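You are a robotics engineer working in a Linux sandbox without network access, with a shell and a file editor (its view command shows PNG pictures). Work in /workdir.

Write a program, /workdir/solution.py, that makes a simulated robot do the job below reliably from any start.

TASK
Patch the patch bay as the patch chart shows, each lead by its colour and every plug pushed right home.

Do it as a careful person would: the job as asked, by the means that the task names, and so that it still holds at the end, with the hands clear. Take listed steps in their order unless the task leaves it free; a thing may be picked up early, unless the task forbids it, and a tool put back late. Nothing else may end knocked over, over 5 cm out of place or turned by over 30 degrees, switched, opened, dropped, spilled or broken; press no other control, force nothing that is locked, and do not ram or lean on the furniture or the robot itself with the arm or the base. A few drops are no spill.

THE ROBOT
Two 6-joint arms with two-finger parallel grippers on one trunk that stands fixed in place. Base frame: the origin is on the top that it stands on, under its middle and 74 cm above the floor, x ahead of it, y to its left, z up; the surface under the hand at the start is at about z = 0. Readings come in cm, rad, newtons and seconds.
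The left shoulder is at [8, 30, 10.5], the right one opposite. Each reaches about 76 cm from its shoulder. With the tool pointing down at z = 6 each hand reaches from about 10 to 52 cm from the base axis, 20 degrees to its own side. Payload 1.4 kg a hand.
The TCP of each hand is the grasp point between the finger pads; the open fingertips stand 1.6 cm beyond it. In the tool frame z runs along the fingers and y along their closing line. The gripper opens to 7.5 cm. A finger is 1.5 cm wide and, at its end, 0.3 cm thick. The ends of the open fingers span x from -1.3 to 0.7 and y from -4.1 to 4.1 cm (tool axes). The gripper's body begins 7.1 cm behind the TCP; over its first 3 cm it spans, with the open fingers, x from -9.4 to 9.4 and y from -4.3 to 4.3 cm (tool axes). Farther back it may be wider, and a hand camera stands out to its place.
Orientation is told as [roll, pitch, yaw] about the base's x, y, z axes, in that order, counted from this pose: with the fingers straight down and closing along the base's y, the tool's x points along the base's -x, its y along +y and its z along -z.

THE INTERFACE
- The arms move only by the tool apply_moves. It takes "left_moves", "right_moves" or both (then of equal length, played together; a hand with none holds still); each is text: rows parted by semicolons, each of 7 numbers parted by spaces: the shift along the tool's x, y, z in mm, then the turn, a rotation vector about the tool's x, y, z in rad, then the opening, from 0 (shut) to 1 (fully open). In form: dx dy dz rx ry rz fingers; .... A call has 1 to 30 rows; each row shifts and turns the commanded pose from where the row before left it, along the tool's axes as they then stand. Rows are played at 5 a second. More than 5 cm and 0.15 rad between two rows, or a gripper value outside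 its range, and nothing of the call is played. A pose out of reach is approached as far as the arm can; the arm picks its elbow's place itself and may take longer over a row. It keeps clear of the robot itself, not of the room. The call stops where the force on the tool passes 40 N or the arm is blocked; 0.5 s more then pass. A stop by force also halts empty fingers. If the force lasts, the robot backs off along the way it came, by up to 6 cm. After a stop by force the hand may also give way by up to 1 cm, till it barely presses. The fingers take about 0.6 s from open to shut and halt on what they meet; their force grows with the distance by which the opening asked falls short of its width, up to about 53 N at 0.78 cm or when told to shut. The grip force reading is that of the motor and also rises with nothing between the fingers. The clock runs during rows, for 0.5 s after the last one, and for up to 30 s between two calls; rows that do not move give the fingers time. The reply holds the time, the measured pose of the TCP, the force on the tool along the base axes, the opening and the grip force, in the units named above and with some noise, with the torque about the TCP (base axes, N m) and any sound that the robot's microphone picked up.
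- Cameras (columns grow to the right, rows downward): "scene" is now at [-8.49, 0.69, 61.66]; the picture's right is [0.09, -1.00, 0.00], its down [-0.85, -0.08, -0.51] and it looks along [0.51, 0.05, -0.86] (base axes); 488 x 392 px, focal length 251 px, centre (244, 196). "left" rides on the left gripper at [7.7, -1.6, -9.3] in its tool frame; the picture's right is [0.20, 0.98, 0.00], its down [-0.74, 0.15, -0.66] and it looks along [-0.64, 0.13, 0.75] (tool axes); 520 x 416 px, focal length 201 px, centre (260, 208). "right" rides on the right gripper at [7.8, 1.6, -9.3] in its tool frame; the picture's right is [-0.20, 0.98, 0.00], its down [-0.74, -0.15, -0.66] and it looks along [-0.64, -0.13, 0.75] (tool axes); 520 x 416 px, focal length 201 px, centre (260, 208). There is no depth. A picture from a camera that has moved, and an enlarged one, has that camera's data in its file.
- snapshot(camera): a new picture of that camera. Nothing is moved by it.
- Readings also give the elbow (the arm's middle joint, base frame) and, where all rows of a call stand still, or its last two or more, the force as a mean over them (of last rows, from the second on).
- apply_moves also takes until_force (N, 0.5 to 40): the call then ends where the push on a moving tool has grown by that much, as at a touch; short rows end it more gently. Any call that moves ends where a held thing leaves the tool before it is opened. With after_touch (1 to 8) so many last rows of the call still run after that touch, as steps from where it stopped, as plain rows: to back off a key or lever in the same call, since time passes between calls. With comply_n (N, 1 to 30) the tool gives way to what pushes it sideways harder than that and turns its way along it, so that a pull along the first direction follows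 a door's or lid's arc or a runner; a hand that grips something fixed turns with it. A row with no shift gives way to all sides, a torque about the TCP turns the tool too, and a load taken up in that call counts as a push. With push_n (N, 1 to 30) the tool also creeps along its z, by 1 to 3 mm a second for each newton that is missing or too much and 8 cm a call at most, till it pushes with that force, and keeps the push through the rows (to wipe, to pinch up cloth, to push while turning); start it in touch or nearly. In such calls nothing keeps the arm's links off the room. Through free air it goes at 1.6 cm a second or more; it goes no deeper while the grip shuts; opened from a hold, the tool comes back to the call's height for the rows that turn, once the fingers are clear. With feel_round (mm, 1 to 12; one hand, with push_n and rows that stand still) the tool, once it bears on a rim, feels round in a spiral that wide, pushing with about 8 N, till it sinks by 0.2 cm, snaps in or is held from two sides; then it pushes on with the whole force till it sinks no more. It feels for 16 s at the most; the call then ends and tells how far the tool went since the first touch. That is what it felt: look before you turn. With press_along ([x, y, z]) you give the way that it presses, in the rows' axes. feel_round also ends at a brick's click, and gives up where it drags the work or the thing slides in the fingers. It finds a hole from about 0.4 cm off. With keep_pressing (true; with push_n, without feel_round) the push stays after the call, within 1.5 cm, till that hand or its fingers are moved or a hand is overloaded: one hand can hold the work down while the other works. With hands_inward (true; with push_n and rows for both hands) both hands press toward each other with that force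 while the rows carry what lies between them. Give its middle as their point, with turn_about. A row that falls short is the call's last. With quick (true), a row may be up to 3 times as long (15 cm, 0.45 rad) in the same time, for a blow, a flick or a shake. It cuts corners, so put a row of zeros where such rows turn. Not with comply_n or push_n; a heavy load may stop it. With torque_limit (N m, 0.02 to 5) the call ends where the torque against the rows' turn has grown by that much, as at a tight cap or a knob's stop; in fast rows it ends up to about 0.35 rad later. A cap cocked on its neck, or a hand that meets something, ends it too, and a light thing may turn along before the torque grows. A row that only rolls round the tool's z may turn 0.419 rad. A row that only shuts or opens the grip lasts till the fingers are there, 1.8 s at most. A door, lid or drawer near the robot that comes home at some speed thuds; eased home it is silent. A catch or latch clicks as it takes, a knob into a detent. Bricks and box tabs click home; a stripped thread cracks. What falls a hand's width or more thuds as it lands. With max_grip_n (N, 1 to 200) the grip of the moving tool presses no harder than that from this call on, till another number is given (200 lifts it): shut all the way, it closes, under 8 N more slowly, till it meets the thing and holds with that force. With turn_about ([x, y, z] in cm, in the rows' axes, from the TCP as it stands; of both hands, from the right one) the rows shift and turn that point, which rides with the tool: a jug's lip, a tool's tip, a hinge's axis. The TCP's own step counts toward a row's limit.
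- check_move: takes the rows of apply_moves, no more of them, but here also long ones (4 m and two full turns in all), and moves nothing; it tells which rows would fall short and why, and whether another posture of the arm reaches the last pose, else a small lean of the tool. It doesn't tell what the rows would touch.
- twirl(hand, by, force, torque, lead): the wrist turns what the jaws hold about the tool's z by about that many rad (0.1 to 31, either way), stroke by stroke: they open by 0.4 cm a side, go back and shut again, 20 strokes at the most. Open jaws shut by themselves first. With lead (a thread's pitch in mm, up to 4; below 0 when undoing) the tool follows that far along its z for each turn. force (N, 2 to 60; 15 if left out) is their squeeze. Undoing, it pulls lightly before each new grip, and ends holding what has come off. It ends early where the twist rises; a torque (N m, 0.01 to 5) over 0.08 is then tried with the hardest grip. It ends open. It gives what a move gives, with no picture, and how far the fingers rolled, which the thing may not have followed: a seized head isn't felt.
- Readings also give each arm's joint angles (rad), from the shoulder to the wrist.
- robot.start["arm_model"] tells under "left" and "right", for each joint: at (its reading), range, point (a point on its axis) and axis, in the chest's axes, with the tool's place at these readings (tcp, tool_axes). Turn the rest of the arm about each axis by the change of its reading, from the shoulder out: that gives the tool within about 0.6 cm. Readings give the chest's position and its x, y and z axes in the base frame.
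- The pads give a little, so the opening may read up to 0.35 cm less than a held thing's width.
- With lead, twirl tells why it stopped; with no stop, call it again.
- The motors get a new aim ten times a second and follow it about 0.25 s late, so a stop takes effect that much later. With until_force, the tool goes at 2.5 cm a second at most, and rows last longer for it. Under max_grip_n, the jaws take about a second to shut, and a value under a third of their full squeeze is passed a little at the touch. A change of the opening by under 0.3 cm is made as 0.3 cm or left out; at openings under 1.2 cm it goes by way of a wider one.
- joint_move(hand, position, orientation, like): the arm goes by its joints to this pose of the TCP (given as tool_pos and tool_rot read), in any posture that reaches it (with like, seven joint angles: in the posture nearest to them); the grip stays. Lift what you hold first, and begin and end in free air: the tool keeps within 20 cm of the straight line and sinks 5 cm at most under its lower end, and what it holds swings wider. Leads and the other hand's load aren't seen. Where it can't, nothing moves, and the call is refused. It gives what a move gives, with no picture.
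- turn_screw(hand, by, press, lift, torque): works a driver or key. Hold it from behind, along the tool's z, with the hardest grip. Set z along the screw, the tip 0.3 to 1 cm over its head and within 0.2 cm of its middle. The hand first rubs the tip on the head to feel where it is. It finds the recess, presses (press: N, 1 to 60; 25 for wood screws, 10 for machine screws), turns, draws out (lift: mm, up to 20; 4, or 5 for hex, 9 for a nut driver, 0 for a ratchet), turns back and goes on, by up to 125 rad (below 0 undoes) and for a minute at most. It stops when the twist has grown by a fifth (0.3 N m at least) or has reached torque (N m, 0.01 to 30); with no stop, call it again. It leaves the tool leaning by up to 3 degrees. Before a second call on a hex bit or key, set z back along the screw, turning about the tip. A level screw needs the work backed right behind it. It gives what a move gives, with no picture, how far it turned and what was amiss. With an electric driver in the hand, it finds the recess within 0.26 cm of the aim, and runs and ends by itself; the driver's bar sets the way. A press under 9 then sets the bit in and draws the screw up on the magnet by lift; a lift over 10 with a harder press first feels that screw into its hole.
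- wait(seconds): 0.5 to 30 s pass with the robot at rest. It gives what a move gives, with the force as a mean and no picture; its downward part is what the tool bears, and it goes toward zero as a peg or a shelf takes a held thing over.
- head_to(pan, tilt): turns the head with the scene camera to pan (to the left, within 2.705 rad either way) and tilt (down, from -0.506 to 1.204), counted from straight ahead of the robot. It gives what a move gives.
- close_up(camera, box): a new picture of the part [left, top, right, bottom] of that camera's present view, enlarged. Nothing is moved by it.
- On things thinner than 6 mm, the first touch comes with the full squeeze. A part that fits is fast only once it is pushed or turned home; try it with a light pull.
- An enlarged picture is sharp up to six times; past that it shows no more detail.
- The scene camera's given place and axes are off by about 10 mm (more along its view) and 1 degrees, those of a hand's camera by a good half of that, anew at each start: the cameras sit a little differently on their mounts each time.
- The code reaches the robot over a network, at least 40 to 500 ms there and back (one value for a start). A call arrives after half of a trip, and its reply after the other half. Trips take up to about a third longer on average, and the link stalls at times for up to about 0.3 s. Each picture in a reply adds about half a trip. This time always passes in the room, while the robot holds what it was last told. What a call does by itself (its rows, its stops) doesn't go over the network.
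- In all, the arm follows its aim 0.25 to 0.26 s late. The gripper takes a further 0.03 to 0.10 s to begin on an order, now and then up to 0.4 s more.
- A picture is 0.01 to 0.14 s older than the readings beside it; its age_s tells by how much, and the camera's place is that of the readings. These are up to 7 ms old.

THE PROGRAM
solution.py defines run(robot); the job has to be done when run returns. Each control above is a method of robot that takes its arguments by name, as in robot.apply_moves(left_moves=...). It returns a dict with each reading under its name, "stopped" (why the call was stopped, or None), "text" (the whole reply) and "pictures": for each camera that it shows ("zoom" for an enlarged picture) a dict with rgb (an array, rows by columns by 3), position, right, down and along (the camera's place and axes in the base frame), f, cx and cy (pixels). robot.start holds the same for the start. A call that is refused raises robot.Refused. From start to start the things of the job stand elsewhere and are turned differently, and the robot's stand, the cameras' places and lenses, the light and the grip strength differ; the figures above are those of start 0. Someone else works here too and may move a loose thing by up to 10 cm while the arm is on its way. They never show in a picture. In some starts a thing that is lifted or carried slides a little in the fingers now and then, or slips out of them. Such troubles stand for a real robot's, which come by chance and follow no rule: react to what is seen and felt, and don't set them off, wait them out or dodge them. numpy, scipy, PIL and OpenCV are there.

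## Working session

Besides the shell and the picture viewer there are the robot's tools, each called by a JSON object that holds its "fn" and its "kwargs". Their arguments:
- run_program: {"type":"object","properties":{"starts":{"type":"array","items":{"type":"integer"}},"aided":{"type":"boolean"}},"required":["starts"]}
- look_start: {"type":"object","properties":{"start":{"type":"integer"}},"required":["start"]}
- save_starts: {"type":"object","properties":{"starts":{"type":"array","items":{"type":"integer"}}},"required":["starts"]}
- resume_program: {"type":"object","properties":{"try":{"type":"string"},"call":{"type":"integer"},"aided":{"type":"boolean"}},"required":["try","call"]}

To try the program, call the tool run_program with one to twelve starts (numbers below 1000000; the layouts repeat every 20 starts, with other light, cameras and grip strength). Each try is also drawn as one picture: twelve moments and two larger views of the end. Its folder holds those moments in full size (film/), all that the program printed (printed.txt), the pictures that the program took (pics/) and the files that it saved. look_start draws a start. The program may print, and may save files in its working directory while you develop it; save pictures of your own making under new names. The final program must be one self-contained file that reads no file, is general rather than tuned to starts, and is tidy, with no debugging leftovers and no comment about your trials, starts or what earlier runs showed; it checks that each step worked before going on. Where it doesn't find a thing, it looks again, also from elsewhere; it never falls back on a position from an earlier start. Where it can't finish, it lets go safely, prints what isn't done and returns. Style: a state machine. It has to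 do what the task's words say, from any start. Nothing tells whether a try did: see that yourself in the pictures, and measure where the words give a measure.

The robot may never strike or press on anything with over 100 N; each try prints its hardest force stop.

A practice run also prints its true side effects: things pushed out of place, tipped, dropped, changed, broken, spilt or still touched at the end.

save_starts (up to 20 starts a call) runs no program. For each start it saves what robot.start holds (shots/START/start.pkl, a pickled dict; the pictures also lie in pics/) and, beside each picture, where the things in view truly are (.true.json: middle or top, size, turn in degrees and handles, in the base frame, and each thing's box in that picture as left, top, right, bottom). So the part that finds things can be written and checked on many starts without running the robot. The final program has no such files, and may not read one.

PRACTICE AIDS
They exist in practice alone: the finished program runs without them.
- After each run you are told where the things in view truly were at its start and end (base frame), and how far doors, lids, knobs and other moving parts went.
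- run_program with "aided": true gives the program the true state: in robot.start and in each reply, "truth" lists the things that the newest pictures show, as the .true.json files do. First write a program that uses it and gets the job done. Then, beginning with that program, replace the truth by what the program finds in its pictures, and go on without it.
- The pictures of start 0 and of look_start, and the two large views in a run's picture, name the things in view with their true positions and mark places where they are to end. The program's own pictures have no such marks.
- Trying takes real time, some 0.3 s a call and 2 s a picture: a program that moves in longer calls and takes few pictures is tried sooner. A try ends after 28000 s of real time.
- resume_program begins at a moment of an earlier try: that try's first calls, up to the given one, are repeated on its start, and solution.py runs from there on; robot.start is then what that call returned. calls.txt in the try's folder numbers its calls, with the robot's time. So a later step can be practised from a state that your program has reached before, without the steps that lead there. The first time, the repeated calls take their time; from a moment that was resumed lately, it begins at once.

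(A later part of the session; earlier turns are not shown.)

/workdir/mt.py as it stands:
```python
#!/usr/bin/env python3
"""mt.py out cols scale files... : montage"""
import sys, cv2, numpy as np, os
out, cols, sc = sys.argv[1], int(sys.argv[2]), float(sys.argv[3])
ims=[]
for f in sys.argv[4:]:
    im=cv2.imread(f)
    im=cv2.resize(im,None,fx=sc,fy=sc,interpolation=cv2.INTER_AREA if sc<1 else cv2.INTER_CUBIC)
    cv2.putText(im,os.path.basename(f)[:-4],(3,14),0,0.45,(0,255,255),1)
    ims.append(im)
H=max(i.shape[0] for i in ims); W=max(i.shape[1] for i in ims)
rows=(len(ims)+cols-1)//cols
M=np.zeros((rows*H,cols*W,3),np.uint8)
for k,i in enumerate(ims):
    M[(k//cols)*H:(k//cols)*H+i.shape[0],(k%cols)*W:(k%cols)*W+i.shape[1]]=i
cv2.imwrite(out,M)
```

```bash
cd /workdir; cat src/h_eyes.py; cat t.py t2.py
```

```text
# ---------------------------------------------------------------- looking

HEAD_TILT = 0.95
DOTS_Z, BOARD_LEAN = 13.5, 0.45                     # the height of the chart's lower dots, and its board's lean in rad
ALL_ROUND = heading(np.arange(0, 360, 7.5))
HELD_AXES = heading(np.arange(10, 60, 7))[:, [1, 2, 0]]    # how a plug can lie between the pads
FINGER_TIP = np.array([0.45, 0.12, FINGER_END])     # the corner that the camera sees, beyond half the gap


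def level_pose(pose):
    return Pose(np.array([*pose.p[:2], PANEL_Z]), about_z(bearing(pose.R[:, 0])))


def fan(axis, about, degrees):
    return turn(np.radians(degrees)[:, None] * about) @ axis


class Head:
    """The scene camera, set level by the bay's panel."""

    def __init__(self, link, tilt):
        self.link = link
        link.robot.head_to(pan=0.0, tilt=tilt)
        picture = link.picture('scene')
        self.tone = white_balance(picture)
        self.lens = View(picture, self.tone)
        self.shift, self.rotation = np.zeros(3), np.eye(3)

    def look(self, points=None, margin=0, pixels=None):
        if points is not None:
            pixels = self.lens.project(points)
        box = None if pixels is None else zoom_box(self.lens, pixels, margin)
        return View(self.link.picture('scene', box), self.tone).move(self.shift, self.rotation)

    def look_at_bay(self, bay):
        corners = np.array([[x, y, 0] for x in (-9, 9) for y in (-16, 16)])
        return self.look(bay.p + corners @ bay.R.T)

    def find_bay(self, print_, patches, last=None):
        """The panel's pose and the view that shows it."""
        for anew in (last is None, True):
            if anew:
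                poses = [Pose(np.array([32, 0, PANEL_Z]), about_z(a)) for a in range(-45, 46, 3)]
                last = search_panel(self.look(), print_, poses, 16)[0]
            view = self.look_at_bay(last)
            poses = [Pose(last.p, about_z(a) @ last.R) for a in (-3, 0, 3)]
            panel, worth = locate_panel(view, print_, poses, 6, (2, 0.03), patches)
            note('scene bay', panel.p, round(bearing(panel.R[:, 0]), 1), round(worth, 1))  #DBG
            if worth > 6:
                return panel, view
        raise Setback("the bay isn't in view")

    def set_level(self, panel):
        self.rotation = turn_onto(panel.R[:, 2], UP)
        middle = self.lens.eye + self.rotation @ (panel.p - self.lens.eye)
        self.shift = UP * (PANEL_Z - middle[2])
        self.lens.move(self.shift, self.rotation)
        return level_pose(Pose(middle, self.rotation @ panel.R))

    def read_chart(self):
        """The chart, and the pose of its board, which leans back."""
        middle = chart_middle(self.lens)
        for half in (70, 95, 55):
            view = self.look(pixels=[middle + [15, 0]], margin=np.array([half, 1]))
            found = read_chart(view)
            if found:
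                dots = view.on_plane(found[1][1], DOTS_Z * UP)
                return found[0], Pose(dots.mean(axis=0), about_z(bearing(dots[0] - dots[-1]) - 90) @ turn([0, BOARD_LEAN, 0]))
        raise Setback("the chart can't be read")


def lying_plugs(view, room, colour, near=None, reach=np.inf):
    """Plugs of a colour that lie on the table, in a view."""
    def hidden(points):
        """Whether the line of sight to these points passes through a hand that holds a plug, a plugged-in plug or the bay."""
        behind, sights = np.zeros(len(points), bool), unit(points - view.eye)
        for side, arm in room.arms.items():
            if arm.load is not None:
                for ball in np.vstack([room.figure(side).body, plug_balls(placed(arm.load, arm.pose)) + [0, 0, 0, 1.2]]):
                    behind |= np.linalg.norm(np.cross(sights, ball[:3] - view.eye), axis=1) < 0.9 * ball[3]
        for z in (*np.arange(1.0, 11.1), PANEL_Z):
            on_way = points + (view.eye - points) * ((z - points[:, 2:]) / (view.eye[2] - points[:, 2:]))
            behind |= (z <= PANEL_Z) & (room.from_bay(on_way * [1, 1, 0] + UP) < -0.6)
            for jack, plugged in room.seated.items():
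                if plugged == colour and z > PANEL_Z:
                    behind |= np.linalg.norm((on_way - room.mouth(jack))[:, :2], axis=1) < 1.4
        return behind

    def allowed(points):
        fits = (room.from_bay(points) > -0.05) & (points[:, 0] > 4) & (points[:, 0] < 54)
        return fits & (np.linalg.norm((points - middle)[:, :2], axis=1) < reach) & ~hidden(points)

    middle = np.array([*(room.bay.p if near is None else near)[:2], BARREL_RADIUS])
    return best_apart(find_plugs(view, colour, middle, UP, ALL_ROUND, allowed))


def best_apart(plugs):
    """The plugs by their score, without those that repeat a better one."""
    kept = []
    for plug in sorted(plugs, key=lambda plug: -plug.score):
        if all(flat_distance(plug.centre, other.centre) > 1.3 for other in kept):
            kept.append(plug)
    return kept


def calibrate(arm):
    """Finds where the hand's camera really sits, by where it shows the fingertips at two openings."""
    views, tips = [], []
    for gap in (STROKE, 2.5):
        arm.grip(gap)
        views.append(arm.look([FINGER_TIP * [1, 0, 1]], 5.0))
        tips.append([FINGER_TIP * [1, y, 1] + [0, y * arm.gap / 2, 0] for y in (-1, 1)])
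    down = unit(views[0].project(FINGER_TIP - [0.5, 0, 1]) - views[0].project(FINGER_TIP))
    seen = [(view, tip, pixel) for view, other, pair in zip(views, views[::-1], tips)
            for tip, pixel in zip(pair, finger_tips(view, other, down))]
    mark(views[1], 'fingers', points=[p for _, _, p in seen])  #DBG
    if len(seen) < 4:
        return False
    fit = least_squares(lambda x: np.concatenate([view.project(tip - x) - pixel for view, tip, pixel in seen]),
                        np.zeros(3), loss='soft_l1')
    note('mount', arm.hand, fit.x, fit.fun)  #DBG
    if np.abs(fit.fun).max() > 5 or np.linalg.norm(fit.x) > 2.5:
        return False
    arm.mount = arm.mount + fit.x
    return True


def rest_height(axes):
    """How high the barrel's middle is when a plug with that axis rests on its barrel or on its tip."""
    return np.maximum(BARREL_RADIUS + BARREL_HALF * np.abs(axes[..., 2]), PIN_RADIUS - TIP * axes[..., 2])


def match_lying(view, colour, guess, reach):
    """The pose of a plug near a guess in a close view. Its cable may hold its rear up."""
    def unlikely(centres, axes):
        return 0.02 * (centres[:, 2] - rest_height(axes)) ** 2 + 0.05 * np.abs(axes[:, 2]) + 0.2 * np.maximum(axes[:, 2], 0)

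    level = fan(heading(bearing(guess.axis)), UP, np.arange(-42, 43, 6))
    found = find_plugs(view, colour, guess.centre, UP, np.vstack([level, unit(level - 0.35 * UP), -level]),
                       lambda points: np.linalg.norm(points - guess.centre, axis=1) < reach, 0.15, 0.3)
    like, fits = view.likeness(colour), []
    for rough, slope, ahead, lift in itertools.product(found[:2], (0, 0.2, 0.5), (0, 0.5), (-0.3, 0.7)):
        axis = unit(heading(bearing(rough.axis)) - slope * UP)
        centre = view.on_plane(view.project(rough.centre + ahead * rough.axis), UP * (rest_height(axis) + lift))
        if rough.score > 0.6 * found[0].score:
            fits.append(match_plug(view, like, Plug(centre, axis, 0.0), unlikely))
    best = max(fits, key=lambda plug: plug.score - 0.03 * flat_distance(plug.centre, guess.centre), default=None)
    note('lying', [round(p.score, 2) for p in fits], best and (best.centre, best.axis))  #DBG
    mark(view, 'lying', [best] if best else [], guess=guess, colour=colour)  #DBG
    if best is None or best.score < 0.4:
        return None
    return best._replace(centre=np.array([*best.centre[:2], rest_height(best.axis)]))


def sight_lying(arm, colour, guess):
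    """A lying plug's pose from a hand's close look."""
    expected = within(guess, arm.pose)
    return match_lying(arm.look([expected.centre + 1.2 * expected.axis], 4.2).placed(arm.pose), colour, guess, 2.4)


def match_offered(view, colour, guess, reach):
    """The pose of an upright plug within `reach` of a guess, in a close view; None if none shows clearly."""
    def unlikely(centres, axes):
        """How the plug leans toward the camera is left for last, as it shows least."""
        return 0.04 * np.sum((centres - guess.centre) ** 2, axis=1) / reach ** 2 + 1 - axes @ guess.axis + 1.5 * ((axes - guess.axis) @ sight) ** 2

    like, sight = view.likeness(colour, upright=True), unit(guess.centre - view.eye)
    aside = unit(np.cross(sight, guess.axis))
    grid = np.mgrid[-reach:reach:0.15, -reach:reach:0.3, -12:13:6].reshape(3, -1).T
    centres, axes = guess.centre + grid[:, :2] @ [aside, np.cross(aside, sight)], fan(guess.axis, sight, grid[:, 2])
    logs = cv2.GaussianBlur(view.logs, (0, 0), 0.09 * view.f / np.linalg.norm(guess.centre - view.eye))
    worths = contour_worths(view, like, logs, centres, axes, 0.18) - unlikely(centres, axes)
    starts, fits = [], []
    for k in np.argsort(-worths):
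        if len(starts) < 4 and all(np.linalg.norm(centres[k] - other.centre) > 0.7 for other in starts):
            starts.append(Plug(centres[k], axes[k], 0.0))
    for start in starts:
        rough = match_plug(view, like, start, unlikely)
        fit = fit_plug(view, like, rough, (0.8, 0.03), (0.2, 0.12, 0.08))
        fits.append(fit._replace(score=0.7 * rough.score + 0.3 * fit.score))
    best = max(fits, key=lambda plug: plug.score)
    leans = fit_leans(view, like, best, fan(best.axis, aside, np.arange(-28, 29, 7)))
    plug = max(leans, key=lambda plug: plug.score - 0.2 * np.linalg.norm(plug.axis - guess.axis))
    note('sight', [round(p.score, 2) for p in fits], plug.centre - guess.centre, plug.axis, [round(100 * p.score) for p in leans])  #DBG
    mark(view, 'offer', [plug], guess=guess, colour=colour, reach=reach)  #DBG
    return plug if best.score > 0.63 else None


def sight_offered(arm, colour, guess, reach):
    """The pose of the plug that the other hand holds up, from a hand's close look."""
    expected = within(guess, arm.pose)
    view = arm.look([expected.centre + 1.2 * expected.axis], reach + 3.0)
    return match_offered(view.placed(arm.pose), colour, guess, reach)


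class Held:
    """The plug in the hand that plugs it in, in that tool's axes, as its camera shows it."""

    def __init__(self, arm, colour, plug):
        self.arm, self.colour, self.plug = arm, colour, plug
        self.views, self.clarity = [], 0.0     # the close looks since it last moved, and the best one's score

    @property
    def root(self):
        return self.plug.centre + BARREL_HALF * self.plug.axis

    @property
    def tip(self):
        return self.plug.centre + TIP * self.plug.axis

    def follow(self, view, creeping):
        """Finds the barrel's front again. Tells whether it shows.

        Where a cable hides its rim, the plug is taken to have stayed, or at most to have crept a little.
        """
        like = view.likeness(self.colour, upright=True)
        stayed = rim_share(view, like, self.plug)
        if stayed > 0.5:
            note('follow', round(stayed, 2), 'stayed')  #DBG
            return True
        guesses = [self.plug._replace(centre=self.plug.centre + d * self.plug.axis) for d in (0, -0.5, 0.5, -1.0, 1.0)]
        fits = [fit_plug(view, like, self.plug, (0.3, 0.03), (0.25, 0.12, 0.08), True)]
        fits += [fit_plug(view, like, guess, (0.4, 0.08), held=True) for guess in guesses]
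        shares = [rim_share(view, like, fit) for fit in fits]
        best = np.argmax(np.add(shares, [0.1, 0, 0, 0, 0, 0]))
        fit = fits[best]
        if shares[best] < max(0.7, stayed + 0.3) or fit.score < 0.65:
            fit = fits[0]
            jump = np.cross(fit.centre + BARREL_HALF * fit.axis - self.root, unit(self.root - view.eye))
            if not creeping or fit.score < 0.4 or np.linalg.norm(jump) > 0.3:
                note('follow', round(stayed, 2), 'hidden', round(shares[best], 2), round(fit.score, 2))  #DBG
                return False
        note('follow', round(stayed, 2), round(shares[best], 2), round(fit.score, 2), fit.centre + BARREL_HALF * fit.axis - self.root, 'MOVED')  #DBG
        self.plug, self.views = fit, []
        return True

    def measure(self):
        """Looks closely at the plug while its tip is in free air. A look that is partly blocked doesn't replace a clear one."""
        if not 0.9 < self.arm.gap < 1.6:
            raise Setback(f'the {self.colour} plug has left the fingers')
        view = self.arm.look([self.root - self.plug.axis, self.root + PIN_LENGTH * HELD_AXES[-1]], 0.9)
        if not self.follow(view, not self.views):
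            mark(view, 'held', [self.plug], colour=self.colour)  #DBG
            return
        like = view.likeness(self.colour, upright=True)
        barrels = fit_leans(view, like, self.plug, HELD_AXES, True)
        clarity, known = max(barrel.score for barrel in barrels), self.clarity * bool(self.views)
        if clarity < known - 0.03:
            mark(view, 'held', [self.plug], colour=self.colour); note('held unclear', round(clarity, 2), round(known, 2))  #DBG
            return
        self.views, self.clarity = self.views + [view], max(clarity, known)
        fits = [(barrel.score, aim_at_tip(self.views, barrel, 0.035)) for barrel in barrels if barrel.score > clarity - 0.17]
        plug = max(fits, key=lambda fit: 1.5 * fit[0] + fit[1].score - 0.2 * np.linalg.norm(fit[1].axis - self.plug.axis))[1]
        self.plug = aim_at_tip(self.views, fit_plug(view, like, plug, (0.5, 0.003), (0.08,), True), 0.03)
        mark(view, 'held', [self.plug], colour=self.colour)  #DBG
        note('held', self.plug.centre, np.degrees([np.arctan2(*self.plug.axis[[0, 2]]), self.plug.axis[1]]), 'tip', self.tip, round(self.plug.score, 2), [round(100 * p.score) for p in barrels])  #DBG


class Target:
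    """A jack as the plugging hand's camera shows it.

    The hand is turned a few degrees from its readings; `skew` is that turn, found by the level panel.
    """

    def __init__(self, arm, room, print_, jack):
        self.arm, self.room, self.print_, self.jack = arm, room, print_, jack
        self.panel, self.skew = room.bay, np.eye(3)

    @property
    def mouth(self):
        return self.panel.p + self.panel.R @ JACKS[self.jack]

    @property
    def hand(self):
        pose = self.arm.pose
        return Pose(pose.p, self.skew @ pose.R)

    def offset(self, point):
        """Where a point of the tool is, from the jack's mouth."""
        return self.hand.p + self.hand.R @ point - self.mouth

    def depth(self, plug):
        """How deep a held plug is in the jack, by where the camera's line to the barrel's rim passes over it."""
        eye = self.offset(self.arm.lens.eye + self.arm.mount)
        rim = self.offset(plug.centre + BARREL_HALF * plug.axis) + BARREL_RADIUS * heading(bearing(eye))
        return PIN_LENGTH - eye[2] + (eye[2] - rim[2]) * (np.hypot(*eye[:2]) - BARREL_RADIUS) / flat_distance(rim, eye)

    def standing(self, depth):
        """A plug that stands so deep in the jack, in the tool's axes."""
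        return within(Plug(self.mouth + (TIP - depth) * UP, -UP, 1.0), self.hand)

    def pose(self, plug, yaw, height, aside=0.0):
        """The pose to ask of the arm for the plug's tip to stand at that height over the jack."""
        pose = over_jack(self.panel, self.jack, plug, yaw, height)
        return Pose(pose.p + aside, self.skew.T @ pose.R)

    def adopt(self, panel, hand):
        upright = turn_onto(panel.R[:, 2], UP)
        self.skew = upright @ self.skew
        self.panel = Pose(hand.p + upright @ (panel.p - hand.p), upright @ panel.R)

    def search(self):
        """Finds the panel in the whole picture, though the bay may have been moved. Tells whether it did."""
        def merit(fit):
            return fit[1] + 2.5 * ends_seen(view, fit[0]) + (flat_distance(fit[0].p, self.panel.p) < 2.8)

        hand, patches = self.hand, JACK_PATCHES + LABEL_PATCHES
        view = self.arm.look().placed(hand)
        found = [fit_panel(view, self.print_, patches, self.panel, (1, 0.05))]
        for reach, yaws in ((3, (-4, 0, 4)), (13, range(-20, 21, 5))):
            turns = [turn(np.radians(angles)) for angles in itertools.product((-4, 0, 4), (-4, 0, 4), yaws)]
            poses = [Pose(hand.p + Q @ (self.panel.p - hand.p), Q @ self.panel.R) for Q in turns]
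            found.append(locate_panel(view, self.print_, poses, reach, (1.0, 0.06)))
            best = max(found, key=lambda fit: fit[1])[0]
            found += [fit_panel(view, self.print_, patches, shifted(best, y * best.R[:, 1]), (1, 0.03)) for y in (-8, -4, 4, 8)]
            found.sort(key=merit, reverse=True)
            panel, worth = found[0]
            rival = max([merit(fit) for fit in found if flat_distance(fit[0].p, panel.p) > 2], default=0)
            note('search', reach, round(worth, 1), round(merit(found[0]), 1), round(rival, 1), panel.p - self.panel.p, np.degrees(rotvec(panel.R @ self.panel.R.T)))  #DBG
            if worth > 3.2 and merit(found[0]) > max(rival + 1.5, 7):
                mark(view, 'panel', panel=panel)  #DBG
                self.adopt(panel, hand)
                return True
        mark(view, 'nopanel', panel=panel)  #DBG
        return False

    def look(self, held=None, creeping=False):
        """A look at the jack and a plug at it. Tells whether the panel is about where it was thought to be."""
        hand = self.hand
        inward = self.panel.p + self.panel.R @ (JACKS[self.jack] * [0, 0.7, 0])
        spots = (np.array([self.mouth, inward]) - hand.p) @ hand.R
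        close = self.arm.look([*spots, HOLD + HELD.axis], 3.0)
        if held is not None:
            held.follow(close, creeping)
        patches = JACK_PATCHES + LABEL_PATCHES
        fits = [fit_panel(close.placed(hand), self.print_, patches, self.panel, (0.5, 0.015))]
        if fits[0][1] < 4:
            fits.append(fit_panel(self.arm.look().placed(hand), self.print_, patches, self.panel, (0.5, 0.015)))
        panel, worth = max(fits, key=lambda fit: fit[1])
        shift = np.linalg.norm(panel.p + panel.R @ JACKS[self.jack] - self.mouth)
        found = worth > 1.3 and shift < 0.25 + 0.3 * worth
        if found:
            self.adopt(panel, hand)
        mark(close.placed(self.hand), 'jack', [placed(held.plug, self.hand)] if held else [], self.panel, self.mouth, colour=held and held.colour)  #DBG
        note('jack', found, round(worth, 1), round(shift, 2), *(('tip', self.offset(held.tip), 'root', self.offset(held.root)) if held else ()), 'skew', np.degrees(rotvec(self.skew)))  #DBG
        return found


_survey=Patcher.survey
def _s(self):
    if len(self.room.seated)>=10 and not self.proud: return _survey(self)
    if sum(self.setbacks.values())>=LIMIT or self.link.readings['clock']>CLOCK:
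        for arm in self.arms.values(): self.park(arm)
        return State.DONE
    return _survey(self)
Patcher.survey=_s
_recover=Patcher.recover
def _r(self):
    if sum(self.setbacks.values())>=LIMIT or self.link.readings['clock']>CLOCK: return State.DONE
    return _recover(self)
Patcher.recover=_r
LIMIT,CLOCK=14,1800
print=lambda *a:None
_survey=Patcher.survey
def _s(self):
    if len(self.room.seated)>=10 and not self.proud: return _survey(self)
    if sum(self.setbacks.values())>=LIMIT or self.link.readings['clock']>CLOCK:
        for arm in self.arms.values(): self.park(arm)
        return State.DONE
    return _survey(self)
Patcher.survey=_s
_recover=Patcher.recover
def _r(self):
    if sum(self.setbacks.values())>=LIMIT or self.link.readings['clock']>CLOCK: return State.DONE
    return _recover(self)
Patcher.recover=_r
LIMIT,CLOCK=14,1800
print=lambda *a:None
LIMIT,CLOCK=22,2050
_done=set()
def _drop(self,arm,tag):
    if tag in _done: return
    _done.add(tag); note('NOTE forced',tag); arm.grip(3.5); arm.link.play({arm:[arm.aim]*5},free=False); arm.grip(0)
_enter=Patcher.enter
def _e(self):
    n=len(self.room.seated)
    if n==2 and self.giver.load is not None: _drop(self,self.giver,'A')
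    if n==5: _drop(self,self.taker,'C')
    if n==6: _drop(self,self.taker,'B')
    if n==9: _drop(self,self.taker,'C2')
    return _enter(self)
Patcher.enter=_e
_take=Patcher.take
def _t(self):
    if len(self.room.seated)==1: _drop(self,self.giver,'D')
    return _take(self)
Patcher.take=_t
```

```bash
cd /workdir; grep -nE "=====|SETBACK|draw|NOTE|loose" runs/041_start108/log.txt | cut -c1-220 | tail -90; ls runs/041_start108 | grep -E "m(29[0-9]|3[0-2][0-9])_.*jpg"
```

```text
1541:SETBACK APPROACH the red plug lies where the right hand cannot take it
1542:===== RECOVER red (1 3) 1582.50
1545:===== DRAW red (1 3) 1585.70
1546:draw [ 27.83 -11.77  33.52] -70 [14.  11.8  7.8] -90 [ 0.  0. -1.] likely [15.2   9.89  0.7 ] True
1552:loose ((r (14.20 11.00 0.70) -120 0.89))
1553:drawn [-0.96  1.06  0.  ] -30 [ 1.03 -0.32  0.  ]
1554:===== APPROACH red (1 3) 1607.50
1555:SETBACK APPROACH the red plug lies where the right hand cannot take it
1556:===== RECOVER red (1 3) 1607.50
1559:===== DRAW red (1 3) 1610.30
1560:draw [ 19.83 -18.52  33.52] -70 [20.15  8.87  7.8 ] -40 [ 0.  0. -1.] likely [19.68  7.97  0.7 ] True
1566:loose ((r (18.50 5.60 0.70) -105 0.98))
1567:drawn [-1.2 -2.4  0. ] 45 [ 3.42 -1.52  0.  ]
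1568:===== APPROACH red (1 3) 1630.70
1569:SETBACK APPROACH the red plug lies where the right hand cannot take it
1570:===== RECOVER red (1 3) 1630.70
1573:===== DRAW red (1 3) 1633.60
1574:draw [ 17.83 -18.52  33.52] -70 [17.66  9.09  7.74] -15 [ 0.68 -0.18 -0.71] likely [16.48  5.58  0.7 ] True
1580:loose ((r (17.80 4.60 0.70) -90 0.92))
1581:drawn [ 1.37 -1.01  0.  ] 15 [ 4.43 -0.15  0.  ]
1582:===== APPROACH red (1 3) 1655.40
1583:SETBACK APPROACH the red plug lies where the right hand cannot take it
1584:===== RECOVER red (1 3) 1655.40
1587:===== DRAW red (1 3) 1658.30
1588:draw [ 25.07 -14.57  33.52] -70 [18.   12.35  7.74] -90 [ 0.   -0.71 -0.71] likely [19.    7.68  0.7 ] True
1594:loose ((r (18.40 9.50 0.70) -112 0.95))
1595:drawn [-0.55  1.79 -0.  ] -37 [ 2.56 -0.22  0.  ]
1596:===== APPROACH red (1 3) 1681.10
1597:SETBACK APPROACH the red plug lies where the right hand cannot take it
1598:===== RECOVER red (1 3) 1681.10
1608:===== SURVEY red (1 3) 1703.60
1613:loose ((r (24.70 -3.20 0.70) -30 0.86) (r (22.20 -0.30 0.70) -90 0.77))
1615:===== APPROACH red (1 3) 1703.60
1623:===== PICK red (1 3) 1714.70
1632:===== OFFER red (1 3) 1724.20
1636:===== TAKE red (1 3) 1730.10
1656:===== DRAW red (1 3) 1754.40
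1657:draw [19.86 -6.62 33.6 ] -70 [20.   21.35  7.74] -90 [ 0.   -0.71 -0.71] likely [20.   3.   0.7] False
1664:loose ((r (21.00 13.80 0.70) -142 0.94))
1665:drawn [ 1.03 10.81  0.  ] -53 [7.19 1.03 0.  ]
1666:===== APPROACH red (1 3) 1772.60
1673:SETBACK APPROACH the red plug lies where the right hand cannot take it
1674:===== RECOVER red (1 3) 1779.20
1680:===== DRAW red (1 3) 1790.20
1681:draw [ 27.83 -14.77  33.52] -70 [14.15  8.87  7.8 ] -40 [ 0.  0. -1.] likely [15.47  6.12  0.7 ] True
1687:loose ((r (19.20 2.00 0.70) -98 0.90))
1688:drawn [ 3.77 -4.08 -0.  ] 0 [ 8.65  1.05 -0.  ]
1689:===== APPROACH red (1 3) 1813.00
1690:SETBACK APPROACH the red plug lies where the right hand cannot take it
1691:===== RECOVER red (1 3) 1813.00
1694:===== DRAW red (1 3) 1815.80
1695:draw [ 29.83 -14.77  33.52] -70 [15.66  9.09  7.74] -15 [ 0.68 -0.18 -0.71] likely [21.24  2.04  0.7 ] True
1701:loose ()
1702:drawn [0. 0. 0.] 0 [ 8.65  1.05 -0.  ]
1703:===== APPROACH red (1 3) 1837.00
1710:SETBACK APPROACH the red plug lies where the right hand cannot take it
1711:===== RECOVER red (1 3) 1843.10
1717:===== DRAW red (1 3) 1854.10
1718:draw [ 25.83 -14.77  33.52] -70 [11.66  9.09  7.74] -15 [ 0.68 -0.18 -0.71] likely [16.78  8.32  0.7 ] True
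1725:loose ((r (18.10 5.20 0.70) -98 0.78))
1726:drawn [ 1.32 -3.13 -0.  ] -15 [ 6.35  3.38 -0.  ]
1727:===== APPROACH red (1 3) 1876.20
1734:===== PICK red (1 3) 1882.60
1744:===== AIM red (1 3) 1895.60
1759:===== ENTER red (0 0) 1903.30
1778:===== PRESS red (0 0) 1913.30
1789:===== RELEASE red (0 0) 1921.50
1797:===== OFFER red (0 0) 1928.30
1801:===== TAKE red (0 0) 1935.20
1821:===== AIM red (0 0) 1958.30
1832:===== ENTER red (1 2) 1966.20
1833:NOTE forced C2
1841:SETBACK ENTER the red plug has left the fingers
1842:===== RECOVER red (1 2) 1975.10
1848:===== SURVEY red (1 2) 1984.20
1853:loose ()
1855:===== REVISIT red (0 0) 1984.20
1878:===== PULL red (0 0) 2006.40
1882:===== DRAW red (0 0) 2013.20
1884:draw [ 19.83 -18.52  33.52] -70 [20.    9.35  7.74] -90 [ 0.   -0.71 -0.71] likely [20.  -9.   0.7] False
1890:loose ((r (12.10 1.60 0.70) -173 0.90))
1891:drawn [-7.93 10.62  0.  ] -83 [ 7.38 -7.93  0.  ]
1892:===== APPROACH red (0 0) 2031.70
1893:SETBACK APPROACH the red plug lies where the right hand cannot take it
1894:===== RECOVER red (0 0) 2031.70
1897:===== AIM red (0 0) 2035.20
1915:===== ENTER red (0 0) 2050.50
2006:===== PRESS red (0 0) 2104.10
2017:===== RELEASE red (0 0) 2112.30
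2025:===== SURVEY red (0 0) 2119.60
m290_hover.jpg
m291_lying.jpg
m292_offer.jpg
m293_offer.jpg
m294_offer.jpg
m295_offer.jpg
m296_offer.jpg
m297_held.jpg
m298_survey.jpg
m299_survey.jpg
m300_survey.jpg
m301_survey.jpg
m302_survey.jpg
m303_survey.jpg
m304_survey.jpg
m305_survey.jpg
m306_survey.jpg
m307_survey.jpg
m308_bay.jpg
m309_survey.jpg
m310_survey.jpg
m311_hover.jpg
m312_lying.jpg
m313_lying.jpg
m314_offer.jpg
m315_offer.jpg
m316_offer.jpg
m317_held.jpg
m318_survey.jpg
m319_survey.jpg
m320_hover.jpg
m321_lying.jpg
m322_survey.jpg
m323_survey.jpg
m324_survey.jpg
m325_survey.jpg
m326_hover.jpg
m327_lying.jpg
m328_survey.jpg
m329_survey.jpg
```

```bash
cd /workdir; rm -f v/a.png; cd runs/041_start108; python ../../mt.py ../../v/a.png 3 0.9 m298_survey.jpg m300_survey.jpg m302_survey.jpg m304_survey.jpg m306_survey.jpg m309_survey.jpg m310_survey.jpg m318_survey.jpg m322_survey.jpg; sed -n 1500,1545p log.txt | cut -c1-200
```

```text
===== OFFER red (1 3) 1528.50
meeting [20.   9.  13.5] -70
  mv 1533.4 r [19.93  8.78 13.23] lag [ 0.04 -0.01  0.54] F [-2  2 -1] gap 0.51
===== TAKE red (1 3) 1533.40
  mv 1539.0 l [17.48 14.71 17.85] lag [ 0.02 -0.1  -0.16] F [2 0 2] gap 7.49
sight (0.80 0.49 0.41 0.80) [ 1.67 -0.03 -2.54] [-0.   -0.4  -0.92] (32 39 49 68 79 69 54 40 38)
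  pic 292 offer
offer [-2.3   2.01  6.17] [ 0.38 -0.06  0.92]
  mv 1542.3 l [20.09 11.99 15.02] lag [ 0.23  0.04 -0.21] F [-1  0  2] gap 3.51
sight (0.83 0.83 0.83 0.66) [ 0.15 -0.15 -0.22] [-0.01 -0.39 -0.92] (47 53 57 62 67 64 54 52 42)
  pic 293 offer
offer [-1.7   0.34  2.16] [0.43 0.   0.9 ]
  mv 1545.2 l [20.78 10.21 14.88] lag [ 0.79 -0.56  0.58] F [-2  3 -1] gap 3.51
sight (0.77 0.59 0.56 0.78) [ 0.28 -0.18 -0.  ] [-0.03 -0.38 -0.92] (45 46 52 63 72 67 56 51 49)
  pic 294 offer
offer [-0.72  0.47  0.82] [0.41 0.01 0.91]
  mv 1547.8 l [21.28  9.68 15.23] lag [ 0.64 -0.2   0.3 ] F [-4  2 -1] gap 3.51
sight (0.77 0.75 0.57 0.77) [0.16 0.14 0.1 ] [-0.04 -0.36 -0.93] (50 50 56 67 65 63 48 45 41)
  pic 295 offer
offer [0.   0.44 0.47] [0.44 0.01 0.9 ]
  mv 1550.4 l [21.54  9.67 15.46] lag [ 0.47  0.29 -0.08] F [-5  1 -2] gap 3.51
sight (0.76 0.73 0.71 0.76) [0.07 0.09 0.19] [-0.07 -0.32 -0.94] (49 55 60 61 64 55 45 39 37)
  pic 296 offer
offer [0.15 0.3  0.41] [ 0.48 -0.    0.88]
  mv 1554.2 l [21.81  9.74 15.51] lag [ 0.1   0.08 -0.1 ] F [-2  2  0] gap 1.25
  mv 1555.5 r [20.32  8.56 13.15] lag [-0.37  0.17  0.51] F [ 1  2 -2] gap 2.50
  mv 1557.2 r [20.21  1.5  13.74] lag [-0.18 -0.3  -0.55] F [2 4 0] gap 2.50
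  mv 1563.4 r [ 25.79 -30.11  32.16] lag [ 0.08  0.12 -0.14] F [-1  0  2] gap 2.50
follow 0.41 0.76 0.49 [ 0.25 -0.04  0.08] MOVED
  pic 297 held
held [ 0.45 -0.    0.79] [22.76  0.89] tip [2.23 0.07 5.03] 0.98 (66 66 60 57 48 41 45 43)
===== DRAW red (1 3) 1563.40
draw [ 19.86 -12.62  33.6 ] -70 [20.   15.35  7.74] -90 [ 0.   -0.71 -0.71] likely [20.  -3.   0.7] False
  mv 1572.8 l [ 19.94 -12.4   33.86] lag [-0.13 -0.41 -0.59] F [ 0  4 -6] gap 1.25
  mv 1575.8 l [ 19.96 -12.48  33.79] lag [-0.1  -0.14 -0.19] F [ 1  0 -1] gap 1.25
  mv 1582.5 l [20.5  15.09  7.91] lag [-0.82  0.37 -0.26] F [4 0 2] gap 1.25
  pic 298 survey
  pic 299 survey
loose ((r (20.00 12.60 0.70) -120 0.98))
drawn [-0.02 15.57  0.  ] -30 [ 2.43 -0.02  0.  ]
===== APPROACH red (1 3) 1582.50
SETBACK APPROACH the red plug lies where the right hand cannot take it
===== RECOVER red (1 3) 1582.50
  mv 1584.8 r [ 25.8  -30.03  32.05] lag [ 0.   -0.08  0.03] F [0 3 0] gap 3.51
  mv 1585.7 l [20.54 15.16  7.79] lag [-0.04 -0.04  0.11] F [-2 -2  0] gap 1.25
===== DRAW red (1 3) 1585.70
```

View /workdir/v/a.png

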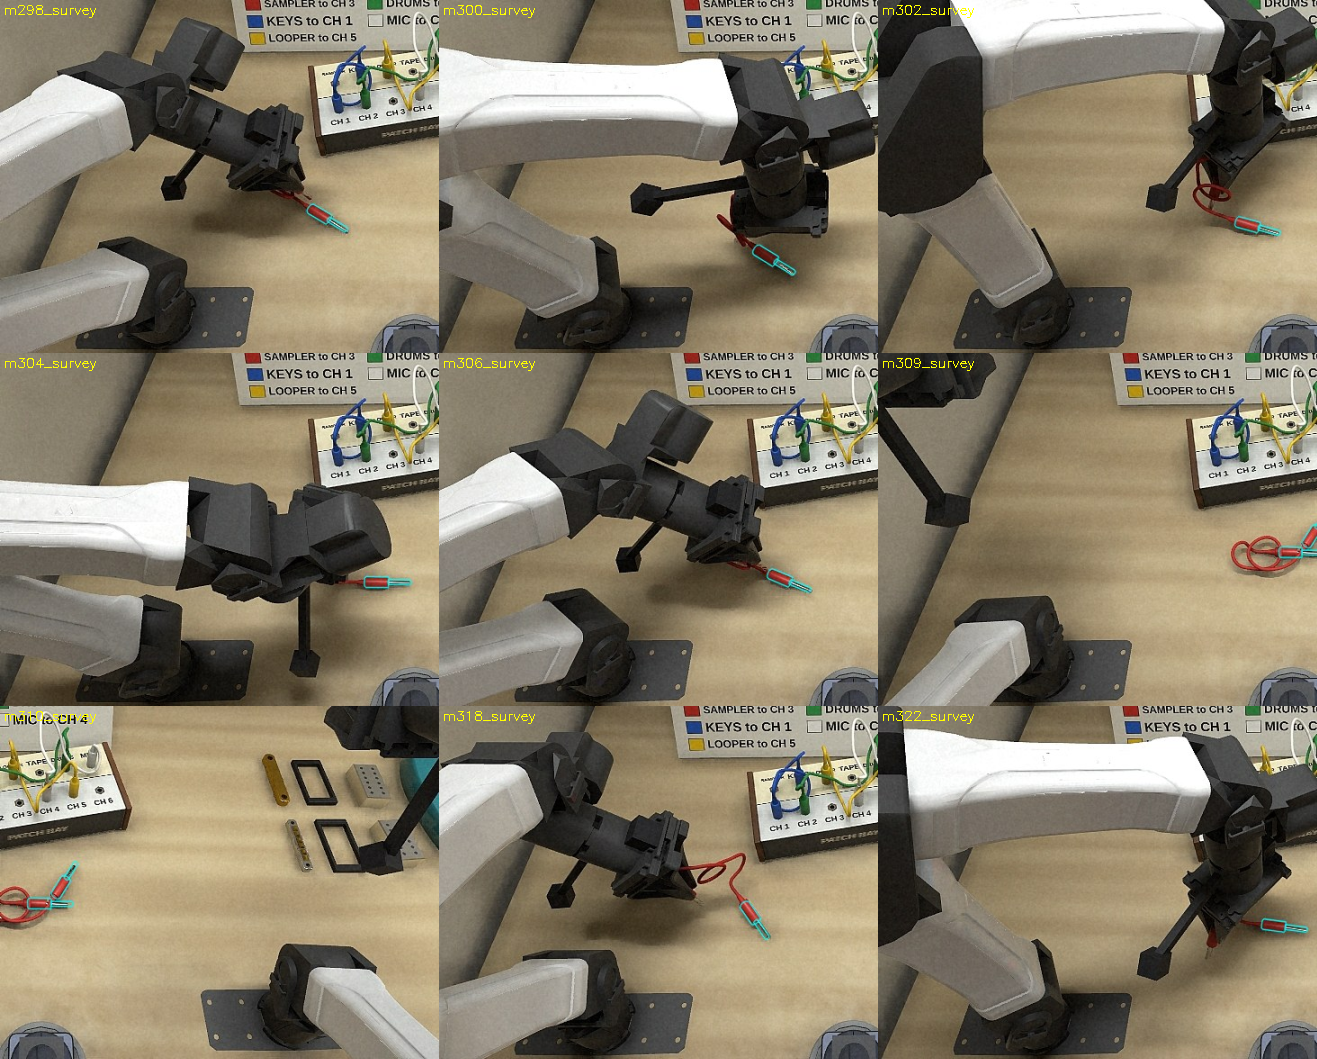

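```bash
cd /workdir; for d in runs/03[4-9]_* runs/04*; do [ -f $d/log.txt ] || continue; echo -n "$(basename $d): "; awk '/===== DRAW/{c=$3} /^drawn/{n=split($0,a,"["); gsub(/\]/,"",a[3]); split(a[3],b," "); printf "%s(%d,%d) ", substr(c,1,1), b[1], b[2]; w=1} /SETBACK APPROACH/{if(w) printf "X "} /===== PICK/{w=0}' $d/log.txt; echo; done
```

```text
034_start41: 
034_start44: 
034_start49: 
034_start54: 
035_start42: 
035_start44: 
035_start45: 
035_start49: 
036_start52: 
036_start55: 
036_start61: 
036_start69: 
037_start50: 
037_start51: 
037_start53: 
037_start56: 
038_start64: y(0,0) r(0,0) b(0,0) w(0,0) g(0,0) 
038_start70: y(0,0) r(0,0) X r(0,0) X r(0,0) g(0,0) b(0,0) X b(0,0) X b(0,0) X b(0,0) b(0,0) X b(0,0) X 
038_start72: y(0,0) r(0,0) g(0,0) X g(0,0) X g(0,0) w(0,0) w(0,0) X w(0,0) b(0,0) 
038_start75: g(0,0) X g(0,0) X g(0,0) X g(0,0) X g(0,0) X g(0,0) r(0,0) y(0,0) X 
039_start81: y(20,-2) r(21,4) b(23,-4) w(20,1) g(19,0) 
039_start84: b(18,-2) y(26,-2) r(23,-5) w(17,-9) w(21,-6) g(6,-4) 
039_start85: r(21,-1) b(23,-3) y(21,-2) w(24,-7) g(14,-1) 
039_start86: y(23,1) g(18,-2) b(24,0) 
040_start106: y(25,5) g(17,0) b(16,-19) b(14,-6) w(20,1) r(23,12) 
040_start107: y(19,2) r(23,3) g(17,-5) w(21,-5) b(24,-3) 
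040_start118: b(11,1) y(19,-3) r(15,-6) g(17,-2) w(23,-1) 
040_start119: r(24,-8) X r(16,-2) y(2,-2) X y(11,-3) g(17,3) b(17,4) w(14,1) 
041_start102: y(23,4) r(23,0) r(25,0) g(17,5) g(15,-7) X g(17,-3) b(24,-5) w(-11,-8) X w(-11,-7) X w(-7,-8) X w(-10,-8) X w(-7,-10) X w(17,-5) w(14,-1) X w(14,-1) 
041_start108: y(24,0) y(21,1) b(14,2) X b(15,1) g(18,-2) g(19,-1) w(16,2) w(5,-2) X w(7,-2) w(18,1) r(2,0) X r(1,0) X r(3,-1) X r(4,0) X r(2,0) X r(7,1) X r(8,1) X r(8,1) X r(6,3) r(7,-7) X 
041_start112: y(24,5) r(25,1) g(8,-3) X g(12,-3) g(18,0) X g(18,0) g(21,1) X g(21,1) X g(22,4) 
041_start117: y(25,3) y(24,3) r(26,-6) g(23,1) w(19,-4) X w(15,-2) w(2,-2) X w(8,0) X w(1,-10) X w(8,0) w(2,-10) X w(20,-2) X b(24,-3) b(24,-6) 
```

```bash
cd /workdir; for s in 102 117; do echo == $s; grep -nE "^=====|SETBACK|^draw|NOTE|^loose|pic [0-9]+ survey" runs/041_start$s/log.txt | awk '/DRAW white/{p=1} p' | grep -vE "RECOVER|PRESS|RELEASE|ENTER" | cut -c1-200 | head -120; done
```

```text
== 102
1566:===== DRAW white (1 0) 1565.30
1567:draw [13.86 -3.13 33.6 ] 70 [ 28.   -27.35   7.74] 90 [ 0.    0.71 -0.71] likely [ 19.   -11.41   0.7 ] False
1572:  pic 319 survey
1573:  pic 320 survey
1574:loose ((w (40.70 -32.90 0.70) 165 0.47) (w (39.60 -35.50 0.70) 172 0.44))
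1575:drawn [ 21.72 -21.53  -0.  ] 45 [-11.51  -8.05  -0.  ]
1576:===== APPROACH white (1 0) 1583.10
1577:SETBACK APPROACH the white plug lies where the left hand cannot take it
1581:===== DRAW white (1 0) 1591.30
1582:draw [13.86 -3.13 33.6 ] 70 [ 28.   -27.35   7.74] 90 [ 0.    0.71 -0.71] likely [ 40.72 -32.94   0.7 ] True
1587:  pic 321 survey
1588:  pic 322 survey
1589:loose ((w (18.70 -3.10 0.70) 112 0.83) (w (40.70 -33.40 0.70) 165 0.45))
1590:drawn [ 0.   -0.43  0.  ] 0 [-11.88  -7.83   0.  ]
1591:===== APPROACH white (1 0) 1613.60
1592:SETBACK APPROACH the white plug lies where the left hand cannot take it
1596:===== DRAW white (1 0) 1621.50
1597:draw [14.61  2.66 33.6 ] 70 [ 22.   -24.35   7.74] 90 [ 0.    0.71 -0.71] likely [ 32.64 -33.45   0.7 ] True
1602:  pic 323 survey
1603:  pic 324 survey
1604:loose ((w (21.10 2.60 0.70) 82 0.71) (w (32.10 -28.80 0.70) 165 0.56))
1605:drawn [-0.51  4.6   0.  ] 15 [-7.3  -8.53  0.  ]
1606:===== APPROACH white (1 0) 1643.60
1607:SETBACK APPROACH the white plug lies where the left hand cannot take it
1611:===== DRAW white (1 0) 1651.60
1612:draw [13.96 -0.16 33.6 ] 85 [ 28.   -24.35   7.74] 90 [ 0.    0.71 -0.71] likely [ 39.04 -26.06   0.7 ] True
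1617:  pic 325 survey
1618:  pic 326 survey
1619:loose ((w (15.80 -1.50 0.70) 112 0.79) (w (40.30 -28.80 0.70) 165 0.50))
1620:drawn [ 1.31 -2.76  0.  ] -15 [-10.35  -8.29   0.  ]
1621:===== APPROACH white (1 0) 1672.60
1622:SETBACK APPROACH the white plug lies where the left hand cannot take it
1626:===== DRAW white (1 0) 1681.00
1627:draw [16.61 -0.34 33.6 ] 70 [ 23.85 -27.32   7.74] 65 [ 0.3   0.64 -0.71] likely [ 34.68 -34.85   0.7 ] True
1632:  pic 327 survey
1633:  pic 328 survey
1634:loose ((w (22.80 -0.80 0.70) 90 0.75) (w (36.10 -32.00 0.70) 142 0.64))
1635:drawn [ 1.43  2.87 -0.  ] -8 [ -7.94 -10.41   0.  ]
1636:===== APPROACH white (1 0) 1701.90
1637:SETBACK APPROACH the white plug lies where the left hand cannot take it
1649:===== SURVEY white (1 0) 1731.20
1652:  pic 330 survey
1653:  pic 331 survey
1654:loose ((w (24.10 -4.00 0.70) 68 0.72) (w (22.40 -10.90 0.70) 135 0.69))
1656:===== APPROACH white (1 0) 1731.20
1665:===== PICK white (1 0) 1750.40
1675:===== SHIFT white (1 0) 1760.50
1680:===== SURVEY white (1 0) 1767.50
1684:  pic 336 survey
1685:  pic 337 survey
1686:loose ((w (20.40 -8.30 0.70) 82 0.77) (w (21.80 -14.10 0.70) -15 0.65))
1688:===== APPROACH white (1 0) 1772.80
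1695:===== PICK white (1 0) 1786.20
1704:===== OFFER white (1 0) 1796.90
1707:===== TAKE white (1 0) 1801.40
1727:===== DRAW white (1 0) 1826.80
1728:draw [13.96 -0.16 33.6 ] 85 [ 28.   -24.35   7.74] 90 [ 0.    0.71 -0.71] likely [19.   -8.41  0.7 ] False
1733:  pic 345 survey
1734:  pic 346 survey
1735:loose ((w (24.10 -6.10 0.70) -158 0.70))
1736:drawn [5.11 2.29 0.  ] -278 [17.43 -5.57  0.  ]
1737:===== APPROACH white (1 0) 1845.40
1748:===== PICK white (1 0) 1859.70
1757:===== AIM white (1 0) 1869.50
1810:===== OFFER white (0 5) 1905.50
1814:===== TAKE white (0 5) 1912.90
1834:===== AIM white (0 5) 1935.50
1846:NOTE forced C2
1861:===== SURVEY white (1 3) 1963.60
1864:  pic 371 survey
1865:  pic 372 survey
1866:loose ()
1868:===== REVISIT white (0 5) 1963.60
1890:===== PULL white (0 5) 1990.00
1894:===== DRAW white (0 5) 1997.30
1896:draw [12.17 -4.61 33.6 ] 85 [ 32.   -24.35   7.74] 90 [ 0.    0.71 -0.71] likely [ 19.27 -11.27   0.7 ] False
1900:  pic 379 survey
1901:  pic 380 survey
1902:loose ((w (23.10 -12.50 0.70) 15 0.76) (w (33.60 -52.50 0.70) -15 0.58))
1903:drawn [ 3.86 -1.21  0.  ] -120 [14.42 -1.87  0.  ]
1904:===== APPROACH white (0 5) 2014.90
1912:SETBACK APPROACH the white plug isn't where it was seen
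1920:===== DRAW white (0 5) 2047.00
1921:draw [10.17 -7.61 33.6 ] 85 [ 30.   -27.35   7.74] 90 [ 0.    0.71 -0.71] likely [ 21.13 -15.48   0.7 ] True
1926:  pic 383 survey
1927:  pic 384 survey
1928:loose ((w (20.90 -15.80 0.70) 15 0.76) (w (43.00 -32.50 0.70) 165 0.49))
1929:drawn [-0.18 -0.35  0.  ] 0 [14.29 -1.49  0.  ]
1930:===== APPROACH white (0 5) 2065.90
1942:===== PICK white (0 5) 2085.80
1951:SETBACK PICK the left hand hasn't got the white plug: its fingers are 0.19 cm apart
== 117
1036:===== DRAW white (0 4) 959.60
1037:draw [15.83 18.52 33.52] 70 [16.   -9.35  7.74] 90 [ 0.    0.71 -0.71] likely [16.   9.   0.7] False
1041:  pic 202 survey
1042:  pic 203 survey
1043:loose ((b (20.20 19.60 0.70) -165 0.88) (b (19.60 21.50 0.70) -158 0.88) (w (20.40 10.40 0.70) 75 0.72) (w (23.20 -10.70 0.70) 165 0.44))
1044:drawn [4.42 1.4  0.  ] -15 [19.4  -4.42  0.  ]
1045:===== APPROACH white (0 4) 977.20
1046:SETBACK APPROACH the white plug lies where the left hand cannot take it
1050:===== DRAW white (0 4) 985.20
1051:draw [11.96  9.59 33.6 ] 85 [ 12.19 -17.95   7.8 ] 15 [ 0.  0. -1.] likely [16.42  1.4   0.7 ] True
1055:  pic 204 survey
1056:  pic 205 survey
1057:loose ((b (20.20 19.60 0.70) -165 0.88) (b (19.60 21.50 0.70) -158 0.87) (w (14.00 -2.60 0.70) 68 0.80))
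1058:drawn [-2.4  -4.05  0.  ] -8 [15.35 -2.02  0.  ]
1059:===== APPROACH white (0 4) 1002.10
1066:===== PICK white (0 4) 1014.80
1075:===== AIM white (0 4) 1023.50
1091:NOTE forced B
1106:===== OFFER white (0 5) 1047.50
1109:===== TAKE white (0 5) 1051.00
1133:===== DRAW white (0 5) 1075.90
1134:draw [13.96 12.59 33.6 ] 85 [ 13.83 -15.05   7.81] 15 [ 0.48  0.13 -0.87] likely [14.   3.   0.7] False
1138:  pic 218 survey
1139:  pic 219 survey
1140:loose ((b (20.20 19.60 0.70) -165 0.88) (b (19.60 21.50 0.70) -158 0.87) (w (16.40 -12.80 0.70) -53 0.43))
1141:drawn [  2.42 -15.79   0.  ] -142 [ 2.21 -2.42  0.  ]
1142:===== APPROACH white (0 5) 1093.50
1143:SETBACK APPROACH the white plug lies where the left hand cannot take it
1147:===== DRAW white (0 5) 1101.20
1148:draw [15.83 18.52 33.52] 70 [16.   -9.35  7.74] 90 [ 0.    0.71 -0.71] likely [18.42 -6.79  0.7 ] True
1152:  pic 220 survey
1153:  pic 221 survey
1154:loose ((b (20.20 19.60 0.70) -165 0.88) (b (19.60 21.50 0.70) -158 0.88) (w (16.80 -0.70 0.70) 180 0.66) (w (23.10 -11.00 0.70) 165 0.40))
1155:drawn [-1.65  6.13  0.  ] 232 [ 8.33 -0.77  0.  ]
1156:===== APPROACH white (0 5) 1121.80
1157:SETBACK APPROACH the white plug lies where the left hand cannot take it
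1161:===== DRAW white (0 5) 1130.30
1162:draw [13.96  9.59 33.6 ] 85 [ 14.15 -17.87   7.8 ] 40 [ 0.  0. -1.] likely [14.77 -9.67  0.7 ] True
1166:  pic 222 survey
1167:  pic 223 survey
1168:loose ((b (20.20 19.60 0.70) -165 0.87) (b (19.60 21.50 0.70) -158 0.87) (w (24.80 -16.00 0.70) 38 0.44))
1169:drawn [ 9.99 -6.36 -0.  ] -142 [  1.97 -10.77  -0.  ]
1170:===== APPROACH white (0 5) 1148.10
1171:SETBACK APPROACH the white plug lies where the left hand cannot take it
1175:===== DRAW white (0 5) 1155.70
1176:draw [15.83 18.52 33.52] 70 [16.   -9.35  7.74] 90 [ 0.    0.71 -0.71] likely [26.77 -7.03  0.7 ] True
1180:  pic 224 survey
1181:  pic 225 survey
1182:loose ((b (20.20 19.60 0.70) -165 0.88) (b (19.60 21.50 0.70) -158 0.88) (w (15.80 -0.70 0.70) -173 0.67))
1183:drawn [-10.97   6.37   0.  ] -210 [8.35 0.21 0.  ]
1184:===== APPROACH white (0 5) 1175.30
1189:===== PICK white (0 5) 1186.00
1194:SETBACK PICK the white plug lies where the left hand cannot take it
1201:===== DRAW white (0 5) 1199.10
1202:draw [13.96  9.59 33.6 ] 85 [ 14.15 -17.87   7.8 ] 40 [ 0.  0. -1.] likely [ 12.07 -10.47   0.99] True
1206:  pic 228 survey
1207:  pic 229 survey
1208:loose ((b (20.20 19.60 0.70) -165 0.88) (b (19.60 21.50 0.70) -158 0.88) (w (24.50 -16.00 0.70) 38 0.47))
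1209:drawn [12.41 -5.51 -0.29] 29 [  2.02 -10.48   0.  ]
1210:===== APPROACH white (0 5) 1216.80
1211:SETBACK APPROACH the white plug lies where the left hand cannot take it
1222:===== SURVEY white (0 5) 1237.60
1225:  pic 231 survey
1226:  pic 232 survey
1227:loose ((b (20.20 19.60 0.70) -165 0.88) (b (19.60 21.50 0.70) -158 0.88) (w (14.50 -8.00 0.70) 90 0.71) (w (20.10 -4.20 0.70) 135 0.44))
1229:===== APPROACH white (0 5) 1237.60
1234:===== PICK white (0 5) 1250.80
1243:===== OFFER white (0 5) 1260.00
1246:===== TAKE white (0 5) 1264.40
1266:===== DRAW white (0 5) 1288.10
1267:draw [15.83 18.52 33.52] 70 [16.   -9.35  7.74] 90 [ 0.    0.71 -0.71] likely [16.   9.   0.7] False
1271:  pic 239 survey
1272:  pic 240 survey
1273:loose ((b (19.60 21.50 0.70) -158 0.90) (b (20.20 19.60 0.70) -165 0.87) (w (18.90 11.20 0.70) 68 0.80) (w (22.20 -11.00 0.70) 165 0.52))
1274:drawn [2.86 2.23 0.  ] -22 [20.23 -2.86  0.  ]
1275:===== APPROACH white (0 5) 1306.20
1276:SETBACK APPROACH the white plug lies where the left hand cannot take it
1280:===== AIM white (0 5) 1314.50
1329:===== REGRIP white (0 5) 1346.40
1357:===== PULL white (0 5) 1366.70
1361:SETBACK PULL the white plug doesn't go home
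1365:===== AIM white (0 5) 1374.70
1374:SETBACK AIM the white plug isn't to be seen in the fingers
1378:===== AIM white (0 5) 1383.00
1387:SETBACK AIM the white plug isn't to be seen in the fingers
1398:===== SURVEY white (0 5) 1404.50
1401:  pic 266 survey
1402:  pic 267 survey
1403:loose ((b (19.60 21.50 0.70) -158 0.90) (b (20.20 19.60 0.70) -165 0.87) (w (22.50 -13.30 0.70) 68 0.62) (w (34.80 -21.90 0.70) -53 0.61))
1405:===== APPROACH blue (0 5) 1404.50
1410:===== PICK blue (0 5) 1414.50
1419:===== OFFER blue (0 5) 1422.60
1422:===== TAKE blue (0 5) 1428.40
1446:===== DRAW blue (0 5) 1455.00
1447:draw [15.83 18.52 33.52] 70 [16.   -9.35  7.74] 90 [ 0.    0.71 -0.71] likely [16.   9.   0.7] False
1451:  pic 275 survey
1452:  pic 276 survey
1453:loose ((b (19.50 15.30 0.70) 82 0.91))
1454:drawn [3.53 6.31 0.  ] -7 [24.31 -3.53  0.  ]
1455:===== APPROACH blue (0 5) 1473.30
1460:===== PICK blue (0 5) 1484.60
1488:SETBACK PICK the left hand hasn't got the blue plug: its fingers are 0.0 cm apart
1495:===== DRAW blue (0 5) 1517.50
1496:draw [11.96  9.59 33.6 ] 85 [ 12.19 -17.95   7.8 ] 15 [ 0.  0. -1.] likely [13.88  5.53  0.82] True
1500:  pic 283 survey
1501:  pic 284 survey
1502:loose ((b (19.00 6.80 0.70) 82 0.93) (w (22.40 -13.30 0.70) 75 0.64) (w (49.80 -48.70 0.70) -98 0.41))
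1503:drawn [ 5.08  1.25 -0.12] -7 [24.77 -6.96  0.  ]
1504:===== APPROACH blue (0 5) 1534.30
1509:===== PICK blue (0 5) 1546.30
1518:===== AIM blue (0 5) 1553.90
1586:===== OFFER blue (0 1) 1592.00
1590:===== TAKE blue (0 1) 1600.60
1614:===== AIM blue (0 1) 1623.80
1663:===== SURVEY blue (1 0) 1655.90
```

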